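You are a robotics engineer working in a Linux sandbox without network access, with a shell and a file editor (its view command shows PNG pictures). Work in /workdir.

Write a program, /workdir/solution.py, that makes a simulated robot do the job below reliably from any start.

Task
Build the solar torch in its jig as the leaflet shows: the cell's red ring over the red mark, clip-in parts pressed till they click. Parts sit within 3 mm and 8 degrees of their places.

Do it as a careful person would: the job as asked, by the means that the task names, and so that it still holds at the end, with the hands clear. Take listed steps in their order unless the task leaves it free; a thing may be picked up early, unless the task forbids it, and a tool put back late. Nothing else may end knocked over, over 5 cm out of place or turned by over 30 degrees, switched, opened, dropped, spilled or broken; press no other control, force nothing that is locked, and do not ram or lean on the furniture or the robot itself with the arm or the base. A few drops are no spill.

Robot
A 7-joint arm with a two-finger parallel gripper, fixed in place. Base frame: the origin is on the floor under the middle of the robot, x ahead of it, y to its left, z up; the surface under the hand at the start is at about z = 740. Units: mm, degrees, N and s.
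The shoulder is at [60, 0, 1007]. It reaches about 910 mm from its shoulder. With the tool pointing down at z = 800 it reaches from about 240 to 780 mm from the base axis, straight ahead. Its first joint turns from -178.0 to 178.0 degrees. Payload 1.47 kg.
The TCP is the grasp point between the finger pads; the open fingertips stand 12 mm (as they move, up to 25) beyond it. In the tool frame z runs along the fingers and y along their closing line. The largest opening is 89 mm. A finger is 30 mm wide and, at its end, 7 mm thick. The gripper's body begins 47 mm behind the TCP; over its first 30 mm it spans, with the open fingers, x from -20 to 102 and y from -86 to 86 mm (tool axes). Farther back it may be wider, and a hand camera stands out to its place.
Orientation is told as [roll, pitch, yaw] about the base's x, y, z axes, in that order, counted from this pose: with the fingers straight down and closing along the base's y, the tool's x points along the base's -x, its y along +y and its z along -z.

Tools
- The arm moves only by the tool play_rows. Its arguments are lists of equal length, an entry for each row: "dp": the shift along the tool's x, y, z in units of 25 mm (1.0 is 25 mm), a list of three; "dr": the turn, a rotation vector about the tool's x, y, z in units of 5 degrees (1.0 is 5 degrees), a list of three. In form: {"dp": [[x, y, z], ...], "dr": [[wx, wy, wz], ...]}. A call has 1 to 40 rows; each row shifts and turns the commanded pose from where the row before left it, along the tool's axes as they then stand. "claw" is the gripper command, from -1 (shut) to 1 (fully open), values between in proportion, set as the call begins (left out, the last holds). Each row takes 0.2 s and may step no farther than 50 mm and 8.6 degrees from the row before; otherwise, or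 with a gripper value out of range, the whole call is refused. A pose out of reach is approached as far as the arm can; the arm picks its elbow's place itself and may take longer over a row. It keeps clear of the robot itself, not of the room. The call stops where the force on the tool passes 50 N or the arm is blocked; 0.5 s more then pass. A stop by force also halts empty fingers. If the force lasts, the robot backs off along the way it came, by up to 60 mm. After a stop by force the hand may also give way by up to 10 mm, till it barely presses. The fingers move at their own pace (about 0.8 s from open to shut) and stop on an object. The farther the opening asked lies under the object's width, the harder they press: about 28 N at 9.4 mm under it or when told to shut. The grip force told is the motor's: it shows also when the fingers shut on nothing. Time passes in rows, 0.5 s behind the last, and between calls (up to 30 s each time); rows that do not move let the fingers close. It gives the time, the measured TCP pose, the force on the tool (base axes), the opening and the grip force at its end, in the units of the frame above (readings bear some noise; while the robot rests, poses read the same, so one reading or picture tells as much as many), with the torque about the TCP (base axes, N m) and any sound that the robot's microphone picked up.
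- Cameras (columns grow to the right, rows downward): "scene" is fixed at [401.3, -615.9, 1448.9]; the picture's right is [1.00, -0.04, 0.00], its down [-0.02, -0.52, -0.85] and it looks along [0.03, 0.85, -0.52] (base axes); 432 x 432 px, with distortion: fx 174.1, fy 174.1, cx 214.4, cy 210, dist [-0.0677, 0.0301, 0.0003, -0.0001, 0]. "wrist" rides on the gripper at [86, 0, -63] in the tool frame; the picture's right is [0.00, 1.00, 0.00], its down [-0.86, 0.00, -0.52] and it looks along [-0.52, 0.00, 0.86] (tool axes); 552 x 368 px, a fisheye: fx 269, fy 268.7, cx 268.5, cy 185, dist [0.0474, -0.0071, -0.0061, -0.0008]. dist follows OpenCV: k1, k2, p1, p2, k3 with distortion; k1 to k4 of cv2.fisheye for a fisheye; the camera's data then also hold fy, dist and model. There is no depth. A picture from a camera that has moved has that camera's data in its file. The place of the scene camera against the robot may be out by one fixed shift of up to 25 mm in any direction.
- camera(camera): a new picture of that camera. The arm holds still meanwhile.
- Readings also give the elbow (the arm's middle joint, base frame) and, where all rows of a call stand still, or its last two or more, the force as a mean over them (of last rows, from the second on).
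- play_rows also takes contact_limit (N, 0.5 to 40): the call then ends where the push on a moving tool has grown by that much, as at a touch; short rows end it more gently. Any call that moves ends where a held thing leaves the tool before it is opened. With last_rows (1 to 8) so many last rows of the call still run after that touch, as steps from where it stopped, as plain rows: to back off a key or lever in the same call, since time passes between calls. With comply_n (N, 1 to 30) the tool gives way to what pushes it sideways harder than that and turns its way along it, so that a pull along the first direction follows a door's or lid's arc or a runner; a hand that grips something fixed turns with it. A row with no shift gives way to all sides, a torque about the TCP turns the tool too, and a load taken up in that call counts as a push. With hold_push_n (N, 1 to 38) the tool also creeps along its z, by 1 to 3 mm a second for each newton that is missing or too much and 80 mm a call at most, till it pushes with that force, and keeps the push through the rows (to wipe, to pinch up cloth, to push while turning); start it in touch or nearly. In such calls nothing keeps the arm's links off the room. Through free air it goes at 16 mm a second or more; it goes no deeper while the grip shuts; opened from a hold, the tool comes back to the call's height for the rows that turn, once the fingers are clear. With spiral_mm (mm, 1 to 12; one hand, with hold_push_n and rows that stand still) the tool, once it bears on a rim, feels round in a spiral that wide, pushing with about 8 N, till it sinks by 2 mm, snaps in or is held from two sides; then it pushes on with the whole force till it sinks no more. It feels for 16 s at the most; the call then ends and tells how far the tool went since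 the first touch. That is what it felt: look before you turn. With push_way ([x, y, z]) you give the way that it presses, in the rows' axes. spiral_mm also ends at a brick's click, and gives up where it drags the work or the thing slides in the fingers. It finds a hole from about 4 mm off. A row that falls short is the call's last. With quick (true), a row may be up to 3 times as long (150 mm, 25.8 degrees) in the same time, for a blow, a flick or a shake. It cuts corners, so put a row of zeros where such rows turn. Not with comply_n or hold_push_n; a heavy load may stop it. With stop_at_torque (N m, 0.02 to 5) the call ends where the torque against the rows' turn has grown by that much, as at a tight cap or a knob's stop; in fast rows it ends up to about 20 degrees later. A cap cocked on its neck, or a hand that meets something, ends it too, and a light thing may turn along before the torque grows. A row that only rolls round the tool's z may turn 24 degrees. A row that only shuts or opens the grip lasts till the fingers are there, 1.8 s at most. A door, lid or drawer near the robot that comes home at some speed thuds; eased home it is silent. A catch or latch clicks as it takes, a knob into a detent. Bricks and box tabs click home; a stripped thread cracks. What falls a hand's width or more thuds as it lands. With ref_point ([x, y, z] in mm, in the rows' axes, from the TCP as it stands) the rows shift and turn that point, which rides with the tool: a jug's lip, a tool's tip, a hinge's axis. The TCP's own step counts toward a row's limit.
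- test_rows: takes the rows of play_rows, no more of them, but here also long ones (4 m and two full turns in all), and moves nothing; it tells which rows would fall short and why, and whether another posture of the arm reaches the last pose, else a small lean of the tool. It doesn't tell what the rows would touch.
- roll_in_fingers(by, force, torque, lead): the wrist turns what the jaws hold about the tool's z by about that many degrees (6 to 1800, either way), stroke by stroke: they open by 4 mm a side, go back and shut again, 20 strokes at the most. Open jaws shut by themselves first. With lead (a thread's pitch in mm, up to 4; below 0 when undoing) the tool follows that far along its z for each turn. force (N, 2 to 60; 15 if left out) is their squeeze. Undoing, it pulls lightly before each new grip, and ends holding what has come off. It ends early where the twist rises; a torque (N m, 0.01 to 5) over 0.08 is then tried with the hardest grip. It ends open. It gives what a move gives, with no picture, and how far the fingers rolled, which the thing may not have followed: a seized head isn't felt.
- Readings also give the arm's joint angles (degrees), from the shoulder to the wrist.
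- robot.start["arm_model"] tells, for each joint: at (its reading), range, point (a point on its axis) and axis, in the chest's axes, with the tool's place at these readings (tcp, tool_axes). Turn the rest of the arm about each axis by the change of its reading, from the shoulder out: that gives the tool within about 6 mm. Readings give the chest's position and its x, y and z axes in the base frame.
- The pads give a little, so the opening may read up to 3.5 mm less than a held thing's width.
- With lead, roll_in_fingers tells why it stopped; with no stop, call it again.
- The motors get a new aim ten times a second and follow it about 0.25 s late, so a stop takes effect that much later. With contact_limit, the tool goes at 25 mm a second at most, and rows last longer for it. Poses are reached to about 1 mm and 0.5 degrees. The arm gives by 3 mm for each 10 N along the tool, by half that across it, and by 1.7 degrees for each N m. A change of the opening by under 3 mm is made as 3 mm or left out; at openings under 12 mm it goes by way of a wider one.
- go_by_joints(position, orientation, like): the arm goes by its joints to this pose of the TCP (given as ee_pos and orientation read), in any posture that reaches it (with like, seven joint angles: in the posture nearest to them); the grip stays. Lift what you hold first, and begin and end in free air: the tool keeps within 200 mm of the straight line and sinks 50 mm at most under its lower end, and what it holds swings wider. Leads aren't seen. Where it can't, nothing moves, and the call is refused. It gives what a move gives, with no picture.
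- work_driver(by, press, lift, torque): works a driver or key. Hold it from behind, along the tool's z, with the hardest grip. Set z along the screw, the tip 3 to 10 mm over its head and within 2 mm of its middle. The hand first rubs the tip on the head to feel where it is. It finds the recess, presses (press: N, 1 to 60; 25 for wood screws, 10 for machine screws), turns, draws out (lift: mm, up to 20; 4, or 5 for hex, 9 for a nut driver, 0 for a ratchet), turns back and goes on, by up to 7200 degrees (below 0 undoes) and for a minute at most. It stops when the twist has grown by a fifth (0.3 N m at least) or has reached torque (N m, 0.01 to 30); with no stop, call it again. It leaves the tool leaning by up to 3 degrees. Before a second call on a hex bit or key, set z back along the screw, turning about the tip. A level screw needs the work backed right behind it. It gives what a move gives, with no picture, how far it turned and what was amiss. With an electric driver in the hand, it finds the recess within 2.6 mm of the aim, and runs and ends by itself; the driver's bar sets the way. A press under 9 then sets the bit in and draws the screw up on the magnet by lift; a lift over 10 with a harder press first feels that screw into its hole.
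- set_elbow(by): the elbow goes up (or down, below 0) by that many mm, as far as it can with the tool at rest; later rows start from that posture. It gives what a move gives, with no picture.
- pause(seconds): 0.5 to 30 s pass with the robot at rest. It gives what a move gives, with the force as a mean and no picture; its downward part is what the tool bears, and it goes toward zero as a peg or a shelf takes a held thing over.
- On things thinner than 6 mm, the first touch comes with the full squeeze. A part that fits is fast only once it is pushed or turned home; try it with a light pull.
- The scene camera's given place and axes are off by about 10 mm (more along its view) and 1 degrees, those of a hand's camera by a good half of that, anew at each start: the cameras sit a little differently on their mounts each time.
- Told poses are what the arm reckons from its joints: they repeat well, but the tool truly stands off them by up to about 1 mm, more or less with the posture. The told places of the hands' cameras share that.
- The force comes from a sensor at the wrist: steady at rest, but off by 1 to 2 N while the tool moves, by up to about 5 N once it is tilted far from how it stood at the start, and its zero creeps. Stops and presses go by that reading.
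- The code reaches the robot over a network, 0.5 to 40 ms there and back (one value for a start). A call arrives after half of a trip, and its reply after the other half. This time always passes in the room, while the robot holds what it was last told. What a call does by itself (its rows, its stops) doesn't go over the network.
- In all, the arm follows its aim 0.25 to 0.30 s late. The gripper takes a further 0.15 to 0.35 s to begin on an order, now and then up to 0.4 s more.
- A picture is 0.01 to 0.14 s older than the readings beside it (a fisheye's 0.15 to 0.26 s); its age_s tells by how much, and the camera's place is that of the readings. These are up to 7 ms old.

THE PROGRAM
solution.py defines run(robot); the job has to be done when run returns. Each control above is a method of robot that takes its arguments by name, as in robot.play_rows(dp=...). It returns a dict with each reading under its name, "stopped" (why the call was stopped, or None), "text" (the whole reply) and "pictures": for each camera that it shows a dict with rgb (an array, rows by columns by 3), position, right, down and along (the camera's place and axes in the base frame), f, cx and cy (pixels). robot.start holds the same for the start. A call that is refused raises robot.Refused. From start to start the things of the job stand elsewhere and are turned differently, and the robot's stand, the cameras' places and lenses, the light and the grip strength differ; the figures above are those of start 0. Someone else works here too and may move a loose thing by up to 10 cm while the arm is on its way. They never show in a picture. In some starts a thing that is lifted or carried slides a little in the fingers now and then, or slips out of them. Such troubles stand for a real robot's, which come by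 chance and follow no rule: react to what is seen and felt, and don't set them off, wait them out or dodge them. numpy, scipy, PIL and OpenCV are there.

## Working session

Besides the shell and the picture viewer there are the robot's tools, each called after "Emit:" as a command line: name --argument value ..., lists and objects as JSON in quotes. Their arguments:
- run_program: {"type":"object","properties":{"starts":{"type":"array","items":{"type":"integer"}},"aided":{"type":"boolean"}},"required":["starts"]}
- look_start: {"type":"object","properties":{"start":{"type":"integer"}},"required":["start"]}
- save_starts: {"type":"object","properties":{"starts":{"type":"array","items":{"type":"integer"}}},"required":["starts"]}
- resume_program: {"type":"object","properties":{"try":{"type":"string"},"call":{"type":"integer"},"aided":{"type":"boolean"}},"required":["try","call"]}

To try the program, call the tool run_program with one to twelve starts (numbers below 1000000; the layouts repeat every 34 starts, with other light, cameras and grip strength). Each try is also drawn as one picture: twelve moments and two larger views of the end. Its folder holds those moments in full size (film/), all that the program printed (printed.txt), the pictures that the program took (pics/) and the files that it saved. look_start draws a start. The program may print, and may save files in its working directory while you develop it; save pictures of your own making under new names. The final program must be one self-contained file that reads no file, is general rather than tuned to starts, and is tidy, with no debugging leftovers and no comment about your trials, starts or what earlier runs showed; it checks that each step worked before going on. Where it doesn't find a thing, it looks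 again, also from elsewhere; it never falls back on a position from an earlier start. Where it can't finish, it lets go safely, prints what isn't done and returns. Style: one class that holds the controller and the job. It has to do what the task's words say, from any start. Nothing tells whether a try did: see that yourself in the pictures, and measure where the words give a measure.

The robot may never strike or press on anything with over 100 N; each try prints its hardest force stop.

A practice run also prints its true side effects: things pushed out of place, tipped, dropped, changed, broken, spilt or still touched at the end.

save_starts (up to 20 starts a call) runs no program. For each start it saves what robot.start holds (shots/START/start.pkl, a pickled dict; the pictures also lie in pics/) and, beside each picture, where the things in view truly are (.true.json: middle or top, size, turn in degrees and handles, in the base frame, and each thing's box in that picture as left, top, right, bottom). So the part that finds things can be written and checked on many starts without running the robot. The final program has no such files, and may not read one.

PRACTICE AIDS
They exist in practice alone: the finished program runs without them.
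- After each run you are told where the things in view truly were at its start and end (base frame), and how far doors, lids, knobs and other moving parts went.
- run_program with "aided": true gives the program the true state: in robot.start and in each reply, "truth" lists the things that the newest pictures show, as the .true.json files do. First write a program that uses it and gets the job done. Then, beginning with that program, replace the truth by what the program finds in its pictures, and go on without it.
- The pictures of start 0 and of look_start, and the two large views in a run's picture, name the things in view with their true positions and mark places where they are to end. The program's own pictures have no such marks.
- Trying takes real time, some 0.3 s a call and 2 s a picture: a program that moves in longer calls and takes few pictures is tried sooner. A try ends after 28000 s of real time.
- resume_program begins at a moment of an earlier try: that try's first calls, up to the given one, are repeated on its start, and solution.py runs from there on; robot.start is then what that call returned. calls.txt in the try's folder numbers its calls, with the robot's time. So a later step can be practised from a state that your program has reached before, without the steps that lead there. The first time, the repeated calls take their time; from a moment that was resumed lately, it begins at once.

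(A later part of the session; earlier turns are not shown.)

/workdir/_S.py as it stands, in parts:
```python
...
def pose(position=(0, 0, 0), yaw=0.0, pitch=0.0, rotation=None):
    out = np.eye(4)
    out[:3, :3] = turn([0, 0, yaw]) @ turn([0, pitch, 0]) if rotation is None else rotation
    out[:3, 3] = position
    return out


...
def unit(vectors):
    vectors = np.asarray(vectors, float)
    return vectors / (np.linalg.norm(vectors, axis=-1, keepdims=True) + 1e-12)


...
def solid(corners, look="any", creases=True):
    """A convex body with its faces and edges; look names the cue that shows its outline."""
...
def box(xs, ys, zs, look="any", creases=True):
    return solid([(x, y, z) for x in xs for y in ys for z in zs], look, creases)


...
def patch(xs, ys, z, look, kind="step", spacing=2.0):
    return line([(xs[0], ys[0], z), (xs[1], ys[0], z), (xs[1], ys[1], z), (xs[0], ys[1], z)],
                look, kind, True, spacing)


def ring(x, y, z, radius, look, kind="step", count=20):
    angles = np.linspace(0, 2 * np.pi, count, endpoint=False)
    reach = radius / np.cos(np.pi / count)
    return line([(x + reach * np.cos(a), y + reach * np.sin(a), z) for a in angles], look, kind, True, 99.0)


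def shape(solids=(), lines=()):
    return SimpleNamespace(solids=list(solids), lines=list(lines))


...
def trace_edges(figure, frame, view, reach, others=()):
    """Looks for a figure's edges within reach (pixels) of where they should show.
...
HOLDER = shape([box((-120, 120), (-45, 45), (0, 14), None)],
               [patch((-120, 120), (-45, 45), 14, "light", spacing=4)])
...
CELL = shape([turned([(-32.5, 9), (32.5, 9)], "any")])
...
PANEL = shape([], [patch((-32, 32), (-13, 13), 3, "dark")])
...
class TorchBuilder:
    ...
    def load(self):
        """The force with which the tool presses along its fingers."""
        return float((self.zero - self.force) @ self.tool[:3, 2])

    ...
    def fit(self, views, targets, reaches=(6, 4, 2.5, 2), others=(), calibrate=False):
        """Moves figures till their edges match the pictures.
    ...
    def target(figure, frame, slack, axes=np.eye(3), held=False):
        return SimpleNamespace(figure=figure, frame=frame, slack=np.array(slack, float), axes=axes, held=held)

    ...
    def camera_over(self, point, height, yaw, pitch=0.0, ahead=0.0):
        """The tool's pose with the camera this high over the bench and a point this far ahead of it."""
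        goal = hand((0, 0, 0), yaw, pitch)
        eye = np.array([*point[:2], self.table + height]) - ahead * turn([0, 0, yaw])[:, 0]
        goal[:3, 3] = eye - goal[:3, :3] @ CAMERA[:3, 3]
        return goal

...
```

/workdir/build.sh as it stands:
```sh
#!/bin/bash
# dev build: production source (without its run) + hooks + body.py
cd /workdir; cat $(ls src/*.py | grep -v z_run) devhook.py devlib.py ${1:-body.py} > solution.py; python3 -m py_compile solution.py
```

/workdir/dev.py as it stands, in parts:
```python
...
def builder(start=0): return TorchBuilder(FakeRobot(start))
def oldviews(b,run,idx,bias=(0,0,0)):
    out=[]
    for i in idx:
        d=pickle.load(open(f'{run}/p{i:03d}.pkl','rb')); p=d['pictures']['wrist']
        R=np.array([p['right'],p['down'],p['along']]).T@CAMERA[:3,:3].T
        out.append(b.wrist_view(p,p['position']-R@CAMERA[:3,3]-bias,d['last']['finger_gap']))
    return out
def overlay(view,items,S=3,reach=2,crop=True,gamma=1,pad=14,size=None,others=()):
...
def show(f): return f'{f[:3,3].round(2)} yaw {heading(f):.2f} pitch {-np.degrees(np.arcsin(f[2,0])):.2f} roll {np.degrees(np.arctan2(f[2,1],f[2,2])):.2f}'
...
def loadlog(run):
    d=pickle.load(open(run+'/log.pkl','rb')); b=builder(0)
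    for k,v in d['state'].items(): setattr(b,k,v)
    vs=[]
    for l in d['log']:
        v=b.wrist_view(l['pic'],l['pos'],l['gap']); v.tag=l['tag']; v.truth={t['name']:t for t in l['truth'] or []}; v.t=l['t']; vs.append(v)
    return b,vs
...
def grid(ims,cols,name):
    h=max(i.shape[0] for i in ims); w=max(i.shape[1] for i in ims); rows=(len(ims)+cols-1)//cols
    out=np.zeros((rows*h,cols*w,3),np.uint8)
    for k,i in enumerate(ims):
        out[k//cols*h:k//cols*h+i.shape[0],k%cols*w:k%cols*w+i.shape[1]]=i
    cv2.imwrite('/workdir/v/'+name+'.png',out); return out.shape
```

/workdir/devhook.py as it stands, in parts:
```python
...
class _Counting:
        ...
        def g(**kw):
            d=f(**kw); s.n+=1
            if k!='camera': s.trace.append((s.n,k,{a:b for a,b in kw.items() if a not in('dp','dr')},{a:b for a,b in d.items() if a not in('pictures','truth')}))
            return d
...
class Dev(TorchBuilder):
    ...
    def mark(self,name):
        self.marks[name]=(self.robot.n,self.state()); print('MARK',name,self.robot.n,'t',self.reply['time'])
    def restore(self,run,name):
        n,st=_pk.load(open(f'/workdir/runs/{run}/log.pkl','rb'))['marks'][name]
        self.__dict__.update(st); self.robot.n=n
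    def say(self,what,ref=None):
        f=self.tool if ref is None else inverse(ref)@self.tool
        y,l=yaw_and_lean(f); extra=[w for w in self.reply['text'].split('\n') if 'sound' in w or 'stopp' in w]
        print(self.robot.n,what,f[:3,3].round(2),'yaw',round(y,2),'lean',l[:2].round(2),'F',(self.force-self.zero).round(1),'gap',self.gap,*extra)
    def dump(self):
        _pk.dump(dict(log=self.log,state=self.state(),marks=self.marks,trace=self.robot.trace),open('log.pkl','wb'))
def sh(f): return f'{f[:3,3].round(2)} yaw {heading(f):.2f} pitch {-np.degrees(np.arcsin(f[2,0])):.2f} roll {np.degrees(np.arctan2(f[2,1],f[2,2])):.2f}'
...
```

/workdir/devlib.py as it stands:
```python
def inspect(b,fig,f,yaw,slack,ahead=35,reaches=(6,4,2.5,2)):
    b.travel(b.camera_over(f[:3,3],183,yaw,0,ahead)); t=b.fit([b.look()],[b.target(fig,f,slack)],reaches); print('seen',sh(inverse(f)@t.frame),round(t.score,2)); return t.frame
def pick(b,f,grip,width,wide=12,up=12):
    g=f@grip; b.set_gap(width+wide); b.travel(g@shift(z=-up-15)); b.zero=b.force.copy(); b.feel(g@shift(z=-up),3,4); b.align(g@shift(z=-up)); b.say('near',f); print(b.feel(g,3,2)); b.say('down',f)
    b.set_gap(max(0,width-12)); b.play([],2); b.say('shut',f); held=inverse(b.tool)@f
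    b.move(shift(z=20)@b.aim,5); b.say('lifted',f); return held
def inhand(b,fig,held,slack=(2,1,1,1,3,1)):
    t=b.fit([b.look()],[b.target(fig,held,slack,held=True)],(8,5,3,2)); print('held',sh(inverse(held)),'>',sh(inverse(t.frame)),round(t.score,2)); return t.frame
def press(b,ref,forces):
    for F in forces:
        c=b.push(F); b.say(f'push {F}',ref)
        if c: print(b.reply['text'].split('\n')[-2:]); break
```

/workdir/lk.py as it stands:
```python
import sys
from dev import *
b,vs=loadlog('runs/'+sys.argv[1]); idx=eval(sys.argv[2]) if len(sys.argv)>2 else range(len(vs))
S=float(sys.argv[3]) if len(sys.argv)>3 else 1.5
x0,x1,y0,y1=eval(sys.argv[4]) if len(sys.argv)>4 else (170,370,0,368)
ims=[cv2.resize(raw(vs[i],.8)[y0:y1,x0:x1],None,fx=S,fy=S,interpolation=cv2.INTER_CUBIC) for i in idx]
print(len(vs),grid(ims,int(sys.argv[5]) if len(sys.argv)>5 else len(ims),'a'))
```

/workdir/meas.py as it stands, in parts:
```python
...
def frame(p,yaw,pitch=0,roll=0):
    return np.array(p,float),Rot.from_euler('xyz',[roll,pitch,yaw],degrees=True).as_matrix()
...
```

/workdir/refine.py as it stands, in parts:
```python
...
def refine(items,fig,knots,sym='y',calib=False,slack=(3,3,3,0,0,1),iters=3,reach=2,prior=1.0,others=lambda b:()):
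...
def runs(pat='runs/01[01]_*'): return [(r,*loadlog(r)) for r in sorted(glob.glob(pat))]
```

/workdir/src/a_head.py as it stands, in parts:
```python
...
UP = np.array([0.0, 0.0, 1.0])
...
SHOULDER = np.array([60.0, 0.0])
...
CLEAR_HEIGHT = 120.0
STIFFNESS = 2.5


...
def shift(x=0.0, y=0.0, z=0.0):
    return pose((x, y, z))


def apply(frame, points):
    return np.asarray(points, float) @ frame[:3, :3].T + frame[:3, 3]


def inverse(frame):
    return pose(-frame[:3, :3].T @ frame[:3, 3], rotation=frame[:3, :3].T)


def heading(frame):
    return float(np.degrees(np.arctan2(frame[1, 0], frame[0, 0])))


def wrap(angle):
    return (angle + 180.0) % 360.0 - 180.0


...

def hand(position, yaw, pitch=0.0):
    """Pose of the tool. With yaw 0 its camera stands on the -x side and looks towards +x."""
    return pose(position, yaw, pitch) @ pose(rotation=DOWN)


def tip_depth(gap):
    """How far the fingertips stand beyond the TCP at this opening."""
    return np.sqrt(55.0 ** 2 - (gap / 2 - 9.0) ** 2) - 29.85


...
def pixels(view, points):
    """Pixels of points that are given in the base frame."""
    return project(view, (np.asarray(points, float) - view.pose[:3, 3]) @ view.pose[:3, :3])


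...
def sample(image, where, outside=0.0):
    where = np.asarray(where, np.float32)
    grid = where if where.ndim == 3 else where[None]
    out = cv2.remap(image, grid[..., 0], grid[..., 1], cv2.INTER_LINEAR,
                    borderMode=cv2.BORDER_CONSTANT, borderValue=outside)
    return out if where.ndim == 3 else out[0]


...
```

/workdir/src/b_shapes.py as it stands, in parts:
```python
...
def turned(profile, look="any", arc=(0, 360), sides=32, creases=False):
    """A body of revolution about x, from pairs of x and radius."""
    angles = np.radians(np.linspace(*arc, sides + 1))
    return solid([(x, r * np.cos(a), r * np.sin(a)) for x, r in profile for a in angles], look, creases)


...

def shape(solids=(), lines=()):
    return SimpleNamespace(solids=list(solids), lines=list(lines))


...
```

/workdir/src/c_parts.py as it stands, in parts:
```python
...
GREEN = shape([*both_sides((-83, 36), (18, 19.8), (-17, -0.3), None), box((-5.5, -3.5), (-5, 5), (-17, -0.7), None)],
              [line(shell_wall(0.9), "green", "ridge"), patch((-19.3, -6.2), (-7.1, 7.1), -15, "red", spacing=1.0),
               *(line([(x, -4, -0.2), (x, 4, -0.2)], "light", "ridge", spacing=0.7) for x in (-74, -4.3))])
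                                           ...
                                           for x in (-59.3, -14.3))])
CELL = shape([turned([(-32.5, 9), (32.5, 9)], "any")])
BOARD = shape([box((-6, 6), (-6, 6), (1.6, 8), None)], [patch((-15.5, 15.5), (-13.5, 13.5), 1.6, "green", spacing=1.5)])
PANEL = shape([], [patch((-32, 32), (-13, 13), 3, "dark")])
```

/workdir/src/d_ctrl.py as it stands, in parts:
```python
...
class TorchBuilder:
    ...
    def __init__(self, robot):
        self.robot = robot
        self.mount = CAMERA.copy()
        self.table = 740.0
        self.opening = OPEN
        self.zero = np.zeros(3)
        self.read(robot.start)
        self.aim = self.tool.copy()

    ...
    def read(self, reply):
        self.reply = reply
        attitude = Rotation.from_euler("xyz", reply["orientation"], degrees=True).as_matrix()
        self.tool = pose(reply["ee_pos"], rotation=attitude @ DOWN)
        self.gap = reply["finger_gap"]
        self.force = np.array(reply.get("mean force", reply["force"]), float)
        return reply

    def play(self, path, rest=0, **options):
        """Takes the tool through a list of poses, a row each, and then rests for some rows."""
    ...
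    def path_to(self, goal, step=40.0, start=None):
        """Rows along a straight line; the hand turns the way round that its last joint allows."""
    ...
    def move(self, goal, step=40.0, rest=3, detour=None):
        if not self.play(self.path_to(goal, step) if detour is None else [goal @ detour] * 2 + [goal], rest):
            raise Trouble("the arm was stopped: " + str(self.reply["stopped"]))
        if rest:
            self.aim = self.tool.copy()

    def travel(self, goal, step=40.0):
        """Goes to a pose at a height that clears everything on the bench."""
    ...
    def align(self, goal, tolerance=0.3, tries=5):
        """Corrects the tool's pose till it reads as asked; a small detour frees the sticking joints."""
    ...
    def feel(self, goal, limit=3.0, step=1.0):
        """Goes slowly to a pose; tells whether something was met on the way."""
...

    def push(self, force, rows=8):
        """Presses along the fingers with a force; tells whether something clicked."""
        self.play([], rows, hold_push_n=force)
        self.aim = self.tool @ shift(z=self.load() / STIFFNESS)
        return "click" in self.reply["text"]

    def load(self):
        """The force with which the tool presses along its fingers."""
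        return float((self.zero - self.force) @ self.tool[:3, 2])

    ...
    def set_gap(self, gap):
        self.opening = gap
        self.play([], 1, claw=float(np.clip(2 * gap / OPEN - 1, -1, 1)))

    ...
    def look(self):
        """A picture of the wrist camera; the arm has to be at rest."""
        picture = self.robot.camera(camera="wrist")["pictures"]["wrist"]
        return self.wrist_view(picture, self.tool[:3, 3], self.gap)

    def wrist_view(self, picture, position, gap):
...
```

View /workdir/v/a.png

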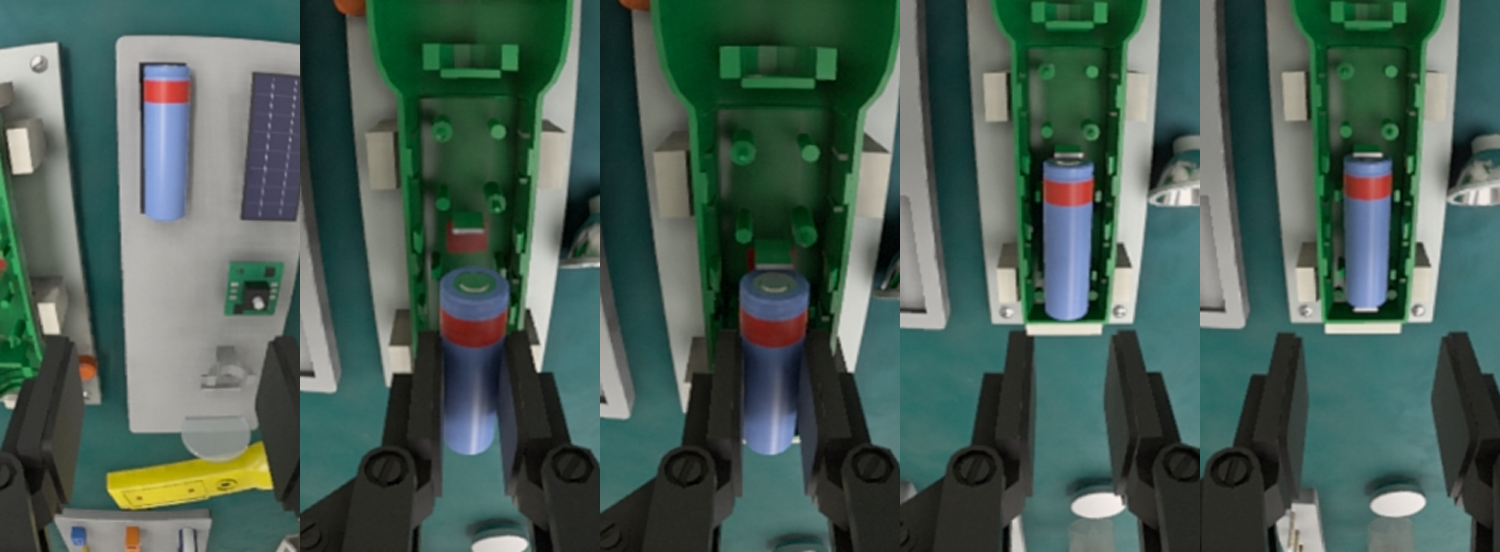

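```bash
cd /workdir
cat > t2.py <<'EOF'
from refine import *
items=pickle.load(open('v/items2.pk','rb'))
fig=shape([box((-6, 6), (-6, 6), (1.6, 8), None)], [patch((-15.5, 15.5), (-13.5, 13.5), 1.6, "green", spacing=1.5),ring(0,0,14.5,2.4,'light')])
b,vs=loadlog('runs/015_start3')
b6=builder(6); b6.mount,b6.jig,_=pickle.load(open('v/s6.pk','rb'))
V=oldviews(b6,'runs/008_start6',range(41,56))
import json
T={t['name']:t for t in json.load(open('shots/6/pics/000_scene.true.json'))['things']}; g=T['switch board']
t=b6.fit(V,[b6.target(fig,pose((*g['centre'][:2],761),g['yaw']),(3,3,3,0,0,3))]); print(show(t.frame),t.score)
V.sort(key=lambda v:-np.linalg.norm(unit(v.pose[:3,3]-t.frame[:3,3])[:2]))
fig=shape([box((-6, 6), (-6, 6), (1.6, 8), 'any')], fig.lines)
ims=[overlay(v,[(fig,t.frame)],S=8,size=(420,420),gamma=.55,pad=8) for v in V if len(trace_edges(fig,t.frame,v,2))>60][:4]
grid(ims,4,'a')
refine(items['b'],fig,dict(X=[15.5,6],Y=[13.5,6],z=[8,14.5]),slack=(3,3,1,0,0,1),reach=3)
refine(items['p'],PANEL,dict(X=[32],Y=[13],z=[3]),slack=(3,3,0,0,0,1),reach=2)
refine(items['c'],CELL,dict(x=[-32.5,32.5]),slack=(.5,3,0,0,0,1),reach=2)
EOF
python3 t2.py
```

```text
[723.71 -15.2  760.57] yaw -92.55 pitch -0.00 roll 0.00 0.8304758020300117
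X 15.5>15.56(0.03) 6>5.76(0.05)
Y 13.5>13.70(0.04) 6>5.73(0.07)
z 8>9.69(0.13) 14.5>14.68(0.10)
median miss 0.391 n 12751
X 32>31.94(0.06)
Y 13>13.11(0.04)
z 3>2.93(0.12)
median miss 0.311 n 4245
x -32.5>-32.03(0.23) 32.5>32.29(0.22)
median miss 0.401 n 9758
```

View /workdir/v/a.png

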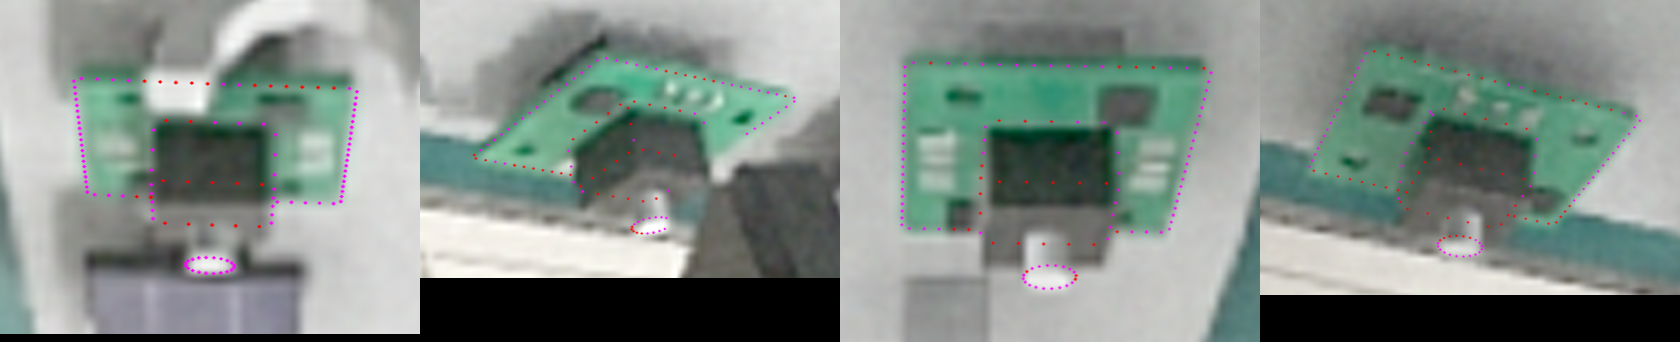

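```bash
cd /workdir && python3 - <<'EOF'
s=open('src/c_parts.py').read()
s=s.replace('''BOARD = shape([box((-6, 6), (-6, 6), (1.6, 8), None)], [patch((-15.5, 15.5), (-13.5, 13.5), 1.6, "green", spacing=1.5)])''','''BOARD = shape([box((-5.7, 5.7), (-5.7, 5.7), (1.6, 10.5), None)],
              [patch((-15.5, 15.5), (-13.6, 13.6), 1.6, "green", spacing=1.5), ring(0, 0, 14.6, 2.4, "light")])''')
s=s.replace('[(-32.5, 9), (32.5, 9)]','[(-32.3, 8.2), (-31.5, 9.1), (31.5, 9.1), (32.3, 8.2)]')
open('src/c_parts.py','w').write(s)
s=open('src/d_ctrl.py').read()
a=s.index('    def push('); b=s.index('    def load')
s=s[:a]+'''    def press(self, limit):
        """Presses straight down, harder and harder, till something snaps; then takes the load off.

        Returns whether it snapped and the height that the tool came down to.
        """
        start, spot, snaps = self.aim, self.tool[:3, 3], self.snaps
        outward = unit([*(spot[:2] - SHOULDER), 0])
        for force in np.arange(6, limit + 1, 5):
            done = self.snaps > snaps
            step = (spot - self.tool[:3, 3]) * [1, 1, 0] - (force - self.load()) * (SAG * UP + DRIFT * outward)
            if not self.play(self.path_to(shift(*step) @ self.aim, 1.5), 2) or done:
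                break
        height = self.tool[2, 3] + 0.03 * self.load()
        self.move(shift(z=height + 0.5 - spot[2]) @ start, 2)
        return self.snaps > snaps, height

'''+s[b:]
s=s.replace('''        self.zero = np.zeros(3)
''','''        self.zero = np.zeros(3)
        self.snaps = 0
''').replace('''        self.gap = reply["finger_gap"]
''','''        self.gap = reply["finger_gap"]
        self.snaps += any(sound in str(reply.get("heard")) for sound in ("snap", "click"))
''')
open('src/d_ctrl.py','w').write(s)
s=open('src/a_head.py').read().replace('STIFFNESS = 2.5\n','SAG, DRIFT = 0.4, 0.16        # how far the arm gives, upward and outward, for each newton of pressing\n'); open('src/a_head.py','w').write(s)
s=open('devhook.py').read().replace("'sound' in w","'heard' in w"); open('devhook.py','w').write(s)
s=open('devlib.py').read()
s=s[:s.index('def pick')]+'''def pick(b,f,grip,width,fig,wide=12,up=12):
    g=f@grip; b.set_gap(width+wide); b.travel(g@shift(z=-up-15)); b.zero=b.force.copy(); b.feel(g@shift(z=-up),3,4); b.align(g@shift(z=-up)); m=b.feel(g,3,2); b.say(f'down {m}',f)
    b.set_gap(max(0,width-12)); b.play([],2); b.say('shut',f); held=inverse(b.tool)@f
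    if fig: inhand(b,fig,held)
    b.move(shift(z=20)@b.aim,5); return held
def inhand(b,fig,held,slack=(2,.3,.5,.3,2,.3)):
    t=b.fit([b.look()],[b.target(fig,held,slack,held=True)],(8,5,3,2)); print('held',sh(inverse(held)@t.frame),round(t.score,2)); return t.frame
def torch(b,view,others=()):
    t=b.fit([view],[b.target(GREEN,b.torch,(1,1,0,0,0,.5))],(3,2,2),others); print('torch',sh(inverse(b.torch)@t.frame),round(t.score,2)); return t.frame
'''
open('devlib.py','w').write(s)
EOF
cat > body.py <<'EOF'
def run(robot):
    b=Dev(robot)
    try:
        b.restore('015_start3','cell'); y=heading(b.jig)
        cell=[(CELL,b.torch@shift(-39.7,0,-6))]
        b.travel(b.camera_over(apply(b.torch,(0,0,0)),183,y+180,0,45)); b.torch=torch(b,b.look(),cell)
        f=inspect(b,BOARD,b.holder@pose((-5,20,22)),heading(b.holder)+180,(3,3,0,0,0,2))
        grip=hand((0,0,5.8+tip_depth(11.4)),180)
        held=pick(b,f,grip,11.4,BOARD)
        seat=b.torch@shift(14.9,0,-1.2)
        b.travel(shift(z=25)@seat@grip,25); inhand(b,BOARD,held); torch(b,b.wrist_view(b.log[-1]['pic'],b.tool[:3,3],b.gap),cell+[(BOARD,b.tool@held)])
        g=seat@inverse(held); b.move(shift(z=7)@g,5); b.mark('board_over')
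        for dx,dy in ((0,0),(.8,0),(-.8,0),(0,.8),(0,-.8),(1.6,0),(-1.6,0),(0,1.6),(0,-1.6),(0,0)):
            gg=seat@shift(dx,dy)@inverse(held)
            b.move(shift(z=7)@gg,5); b.align(shift(z=7)@gg); b.zero=b.force.copy()
            b.feel(shift(z=-2)@gg,3,1); print(dx,dy,sh(inverse(seat)@b.tool@held)[:34],(b.force-b.zero).round(1),b.reply.get('heard'))
            b.move(shift(z=7)@b.tool,3) if (dx,dy)!=(0,0) or b.robot.n<135 else 0
        b.mark('board_down')
        print(b.press(30)); b.say('pressed',seat); inhand(b,BOARD,held)
        b.set_gap(20); b.move(shift(z=30)@b.tool,5); b.set_gap(40)
        inspect(b,BOARD,seat,y+180,(3,3,2,2,2,2),50)
        b.mark('board')
    finally:
        b.dump()
EOF
./build.sh
```

```text
(no output)
```

Emit:
resume_program --try "015_start3" --call 100 --aided true

```text
start 3: the program ran to its end; ended at 298 s after 88 calls; force stops 0; side effects: none; picture: runs/016_start3/film.png
truly, at the start (base frame, mm): green torch shell middle [384.0, -478.0, 751.0], turned -86.0 degrees; switch board middle [169.0, -634.0, 769.0], turned 178.0 degrees; reflector cup middle [194.0, -448.0, 753.0], turned 4.0 degrees; torch cell middle [240.0, -591.0, 758.0], turned -2.0 degrees; yellow torch shell middle [-30.0, -625.0, 753.0], turned -75.0 degrees; narrow solar panel middle [238.0, -638.0, 764.0], turned 178.0 degrees; push button middle [109.0, -542.0, 753.0], turned -78.0 degrees; lantern globe middle [568.0, -472.0, 777.0], turned 180.0 degrees; mirror disc middle [486.0, -472.0, 748.0], turned -180.0 degrees
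truly, at the end (base frame, mm): green torch shell middle [178.0, -507.0, 768.0], turned -180.0 degrees; switch board middle [163.0, -507.0, 786.0], turned -180.0 degrees; reflector cup middle [194.0, -448.0, 753.0], turned 4.0 degrees; torch lens middle [60.0, -622.0, 766.0], turned 178.0 degrees; torch cell middle [218.0, -507.0, 774.0], turned -180.0 degrees; yellow torch shell middle [-30.0, -625.0, 753.0], turned -75.0 degrees; narrow solar panel middle [238.0, -638.0, 764.0], turned 178.0 degrees; push button middle [109.0, -542.0, 753.0], turned -78.0 degrees; torch parts holder middle [164.0, -613.0, 759.0], turned 178.0 degrees; mirror disc middle [486.0, -472.0, 748.0], turned -180.0 degrees; light bar middle [504.0, -567.0, 769.0], turned -180.0 degrees; torch leaflet middle [80.0, -824.0, 873.0], turned 180.0 degrees; thumb bolt middle [501.0, -673.0, 814.0], turned -180.0 degrees; blue terminal block middle [-129.0, -502.0, 755.0], turned 180.0 degrees; relay middle [-130.0, -557.0, 761.0], turned 180.0 degrees; capacitor middle [-130.0, -612.0, 765.0], turned -180.0 degrees
torch [-0.17 -0.12  0.  ] yaw 0.10 pitch -0.00 roll 0.00 0.86
seen [0.16 0.47 0.  ] yaw 0.08 pitch -0.00 roll 0.00 1.0
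109 down False [ 0.34  0.6  30.92] yaw -179.87 lean [0.3 0.2] F [-0.1  0.2  0.1] gap 22.6
111 shut [ 0.44  0.5  30.92] yaw 179.83 lean [0.3 0.2] F [-0.2  0.2  0.1] gap 12.1
held [ 0.56 -0.01 -0.02] yaw 0.00 pitch 0.10 roll 0.00 0.24
held [ 0.12  0.01 -0.01] yaw -0.00 pitch -0.12 roll -0.00 0.2
torch [ 0.01 -0.28  0.  ] yaw 0.02 pitch -0.00 roll 0.00 0.82
MARK board_over 118 t 185.0
0 0 [-0.52  0.57  0.1 ] yaw 0.29 pitch [0.1 0.2 0.4] None
0.8 0 [ 0.69  0.94 -0.1 ] yaw -0.21 pitc [0.  0.  0.4] None
-0.8 0 [-0.91  0.64  4.4 ] yaw -0.21 pitc [-0.  -0.1  0.2] None
0 0.8 [-0.01  1.04  0.1 ] yaw -0.01 pitc [-0.1  0.1  0.3] None
0 -0.8 [ 0.1  -0.06  0.1 ] yaw -0.01 pitc [-0.1 -0.1  0.5] None
1.6 0 [ 1.26  0.48 -0.1 ] yaw 0.29 pitch [0.3 0.1 0.4] None
-1.6 0 [-1.62  0.72  4.4 ] yaw -0.11 pitc [-0.1  0.2  0.3] None
0 1.6 [0.23 1.98 4.5 ] yaw -0.31 pitch 0 [ 0.  -0.   0.2] None
0 -1.6 [ 0.15 -1.27 -0.1 ] yaw 0.09 pitch [0.2 0.1 0.2] None
0 0 [0.34 0.09 0.  ] yaw -0.01 pitch - [ 0.  -0.1  0.6] None
MARK board_down 175 t 281.0
(False, np.float64(810.091390001571))
181 pressed [ 0.68  0.99 30.92] yaw 179.82 lean [0.3 0.3] F [-0.1  0.1  1. ] gap 12.1
held [ 0.28 -0.01 -0.02] yaw 0.00 pitch 0.03 roll 0.00 0.22
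seen [0.7  1.1  0.24] yaw -0.07 pitch 0.45 roll 0.08 0.53
MARK board 188 t 298.4
```

```bash
cd /workdir && python3 lk.py 016_start3 "range(2,6)" 2.2 "(190,350,100,350)"
```

```text
6 (550, 1408, 3)
```

View /workdir/v/a.png

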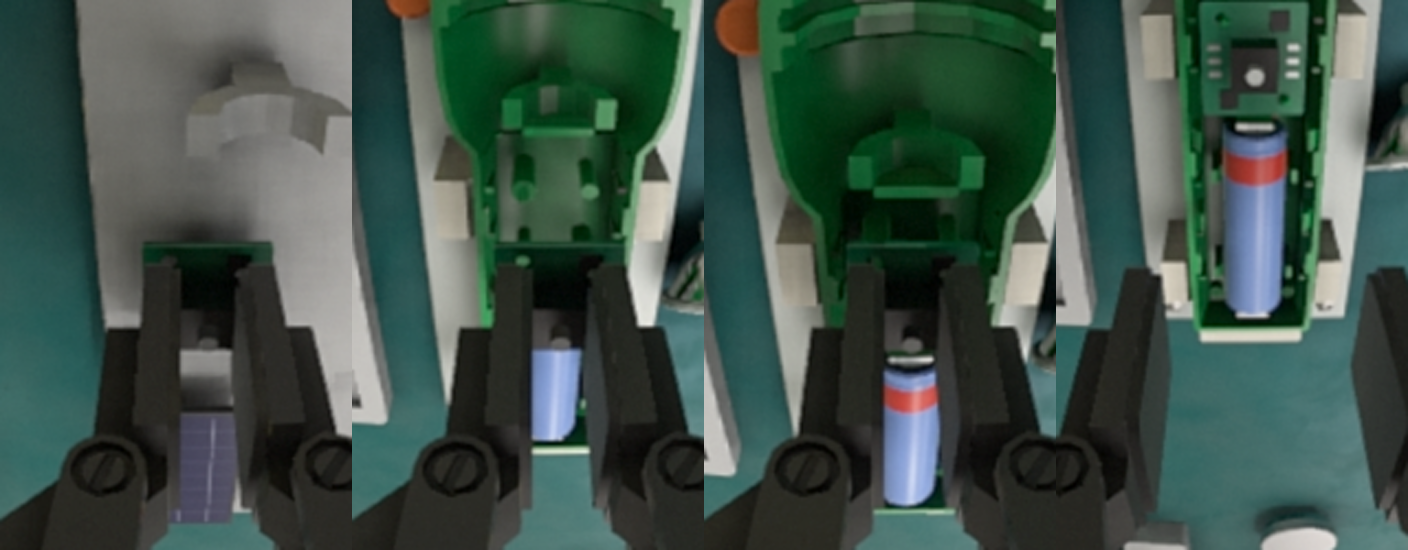

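```bash
cd /workdir
python3 - <<'EOF'
s=open('src/b_shapes.py').read()
s=s.replace('''def shape(solids''','''def hoop(x, radius, look, kind="step", count=40):
    """A circle about the x axis."""
    flat = ring(0, 0, 0, radius, look, kind, count)
    return SimpleNamespace(points=np.roll(flat.points, 1, 1) + [x, 0, 0], tangents=np.roll(flat.tangents, 1, 1),
                           outward=np.roll(flat.outward, 1, 1), look=look, kind=kind)


def shape(solids''')
s+='''

def grain(view, blur):
    """The direction of a picture's edges, as cosine and sine of the doubled angle."""
    if blur not in view.cues:
        level = np.log(cv2.GaussianBlur(view.rgb[..., 0] + view.rgb[..., 1], (0, 0), 0.7) + 60)
        gx, gy = (cv2.Sobel(level, -1, *order) / 8 for order in ((1, 0), (0, 1)))
        field = np.dstack([gx * gx - gy * gy, 2 * gx * gy]) / (gx * gx + gy * gy + 0.03 ** 2)[..., None]
        view.cues[blur] = cv2.GaussianBlur(field * view.clear[..., None], (0, 0), blur)
    return view.cues[blur]


def circle_scores(views, centres, axes, radius, blur):
    """How well the edges in the pictures follow each of many circles."""
    across = unit(np.cross(axes, [0.01, 0.02, 1.0]))
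    angles = np.linspace(0, 2 * np.pi, 24, endpoint=False)[None, :, None]
    points = centres[:, None] + radius * (across[:, None] * np.cos(angles) + np.cross(axes, across)[:, None] * np.sin(angles))
    total = 0
    for view in views:
        at = pixels(view, points).astype(np.float32)
        run = np.roll(at, -1, 1) - np.roll(at, 1, 1)
        field = sample(grain(view, blur), at)
        u, v = run[..., 0], run[..., 1]
        total += (((v * v - u * u) * field[..., 0] - 2 * u * v * field[..., 1]) / (u * u + v * v + 1.0)).mean(1)
    return total / len(views)


def search_circles(views, low, high, radius, count=4):
    """The likeliest circles with their middles in a box, as frames with x along the axis."""
    random = np.random.default_rng(0)
    centres, axes = random.uniform(low, high, (30000, 3)), unit(random.normal(size=(30000, 3)))
    for blur, spread, keep in ((3.5, 2.5, 500), (3.0, 2.0, 300), (2.5, 1.4, 200), (2.0, 1.0, 100), (1.5, 0.6, 60), (1.5, 0, 600)):
        best = np.argsort(-circle_scores(views, centres, axes, radius, blur))[:keep]
        jitter = np.tile(np.arange(16) > 0, keep)[:, None] * spread
        centres = np.repeat(centres[best], 16, 0) + jitter * random.normal(size=(16 * keep, 3))
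        axes = unit(np.repeat(axes[best], 16, 0) + jitter / radius * random.normal(size=(16 * keep, 3)))
    found = []
    while len(centres) and len(found) < count:
        found.append(along_axis(centres[0], axes[0]))
        other = np.linalg.norm(centres - centres[0], axis=1) + radius * np.linalg.norm(np.cross(axes, axes[0]), axis=1) > 6
        centres, axes = centres[other], axes[other]
    return found
'''
open('src/b_shapes.py','w').write(s)
s=open('src/a_head.py').read()
s=s.replace('''def hand(position''','''def along_axis(position, axis):
    """A frame with x along an axis and y level."""
    return pose(position, np.degrees(np.arctan2(axis[1], axis[0])), -elevation(axis))


def elevation(axis):
    return float(np.degrees(np.arctan2(axis[2], np.hypot(axis[0], axis[1]))))


def hand(position''')
open('src/a_head.py','w').write(s)
open('src/c_parts.py','a').write('''REFLECTOR = shape([turned([(-1.5, 23), (1.5, 23)]), turned([(-25.5, 8), (-18.5, 8)], creases=True),
                   turned([(-19, 8.5), (-15, 13), (-9, 17.2), (-1.6, 20.7)])], [hoop(1.52, 20, "any")])
''')
EOF
cat > t1.py <<'EOF'
from refine import *
import time
R=runs(); items=[]; ims=[]
for r,b,vs in R:
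    c=np.array(b.truth['reflector cup']['centre']); V=[v for v in vs if v.tag=='reflector cup']
    t0=time.time(); c0=c+[4,-5,0]
    C=search_circles(V,[*(c0[:2]-22),b.table],[*(c0[:2]+22),b.table+42],21.5); t1=time.time()
    F=[b.fit(V,[b.target(REFLECTOR,f@pose(yaw=y),(3,3,3,0,8,8),f[:3,:3])],(3,2,2)) for f in C[:2] for y in (0,180)]
    t=max(F,key=lambda t:t.score); f=t.frame
    print(r[-8:],[round(x.score,2) for x in F],(apply(f,(-12,0,0))-c).round(1),round(wrap(heading(f)-b.truth['reflector cup']['yaw'])),'el',round(elevation(f[:3,0]),1),'z',round(f[2,3]-b.table,1),round(t1-t0,1),round(time.time()-t1,1))
    items.append((b,V,f))
    if len(ims)<12: ims.append(overlay(V[1],[(REFLECTOR,f)],S=4,size=(260,260),pad=6))
pickle.dump(items,open('v/items3.pk','wb')); grid(ims,6,'a')
EOF
python3 t1.py
```

```text
0_start0 [np.float64(0.2), np.float64(0.26), np.float64(0.19), np.float64(0.16)] [ -8.4 -30.6   9.8] 153 el 3.7 z 33.0 0.3 0.1
0_start1 [np.float64(0.58), np.float64(0.21), np.float64(0.51), np.float64(0.42)] [-0.2  0.7 -0.8] 1 el 33.1 z 18.8 0.3 0.1
_start33 [np.float64(0.21), np.float64(0.33), np.float64(0.28), np.float64(0.43)] [ 0.3 -0.9 -2.1] 1 el 32.3 z 17.2 0.3 0.1
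_start14 [np.float64(0.14), np.float64(0.24), np.float64(0.13), np.float64(0.24)] [ -5.2 -16.   -6.7] -81 el 8.4 z 15.7 0.3 0.1
_start18 [np.float64(0.18), np.float64(0.23), np.float64(0.16), np.float64(0.2)] [40.6 -2.  -1.1] -70 el -12.0 z 17.2 0.3 0.1
_start19 [np.float64(0.43), np.float64(0.35), np.float64(0.5), np.float64(0.25)] [-1.  -0.4 -0.7] -1 el 32.6 z 18.7 0.3 0.1
1_start2 [np.float64(0.36), np.float64(0.27), np.float64(0.24), np.float64(0.35)] [-1.1 -0.1  0.8] -5 el 32.0 z 28.1 0.3 0.1
_start22 [np.float64(0.34), np.float64(0.4), np.float64(0.43), np.float64(0.35)] [-4.1  2.3  5.2] -176 el -82.2 z 10.2 0.3 0.1
_start25 [np.float64(0.2), np.float64(0.17), np.float64(0.12), np.float64(0.2)] [-33.7   3.1  -1.9] -22 el -8.6 z 17.4 0.3 0.1
_start26 [np.float64(0.22), np.float64(0.18), np.float64(0.22), np.float64(0.19)] [ 34.6   9.6 -14.3] -175 el 2.3 z 5.2 0.3 0.1
_start27 [np.float64(0.22), np.float64(0.3), np.float64(0.27), np.float64(0.33)] [-2.4 -0.  -5.2] -2 el 7.0 z 18.2 0.3 0.1
1_start3 [np.float64(0.3), np.float64(0.55)] [ 0.1  0.2 -0.3] 0 el 33.1 z 19.4 0.3 0.0
_start30 [np.float64(0.41), np.float64(0.39)] [-0.2 -0.9 -0.4] -1 el 31.8 z 26.5 0.3 0.0
1_start5 [np.float64(0.23), np.float64(0.53)] [-1.9 -1.   2. ] 1 el 33.4 z 20.4 0.3 0.0
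1_start9 [np.float64(0.27), np.float64(0.2), np.float64(0.24), np.float64(0.28)] [ 37.1  15.6 -25. ] 7 el -10.9 z -6.4 0.3 0.1
```

View /workdir/v/a.png

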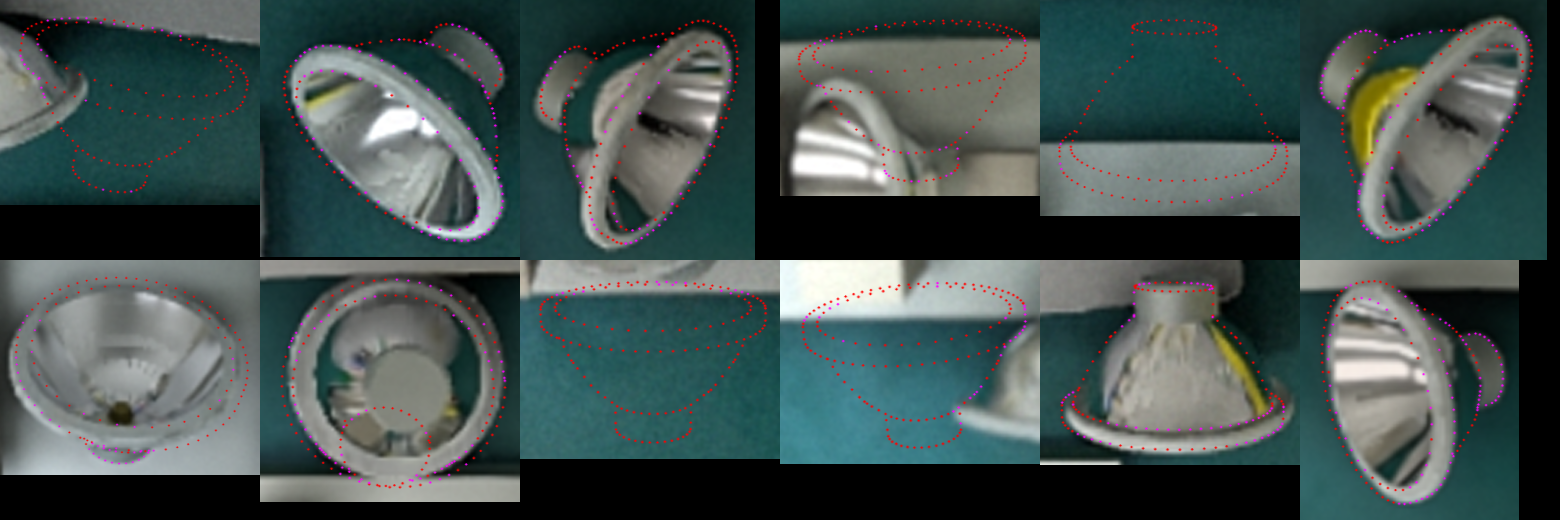

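```bash
cd /workdir && cat > t2.py <<'EOF'
from refine import *
b6=builder(6); b6.mount,b6.jig,_=pickle.load(open('v/s6.pk','rb'))
V=oldviews(b6,'runs/008_start6',range(41,56))
import json
T={t['name']:t for t in json.load(open('shots/6/pics/000_scene.true.json'))['things']}; g=T['switch board']
t=b6.fit(V,[b6.target(BOARD,pose((*g['centre'][:2],761),g['yaw']),(3,3,3,0,0,3))])
H=b6.fit(V,[b6.target(HOLDER,t.frame@shift(5,-20,-22),(1,1,1,0,0,3))]).frame
fig=shape([box((39,50),(1,25),(14,26)),box((62,69),(4,22),(14,20)),box((100,108),(-5,31),(14,20)),turned([(102.5,23),(105.5,23)])])
fig.solids[3]=solid(fig.solids[3].corners+[0,13,26],creases=False)
p=apply(H,(75,13,20)); V=[v for v in V if np.linalg.norm(v.pose[:3,3]-p)<200 and sample(v.clear,pixels(v,p)[None])[0]>0]
print([apply(inverse(H),v.pose[:3,3]).round(0) for v in V])
grid([overlay(v,[(fig,H)],S=5,size=(480,480),gamma=.8,pad=12) for v in V[:6]],3,'a')
EOF
python3 t2.py
```

```text
[array([-54.,  11., 145.]), array([ 23.,  15., 144.]), array([-73.,  10., 113.]), array([120.,  14., 145.]), array([125.,  15., 114.]), array([214.,  17., 113.]), array([-59., -37., 147.]), array([ 10., -34., 145.]), array([ 87., -32., 145.]), array([  35., -122.,  114.]), array([ 124., -120.,  113.])]
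```

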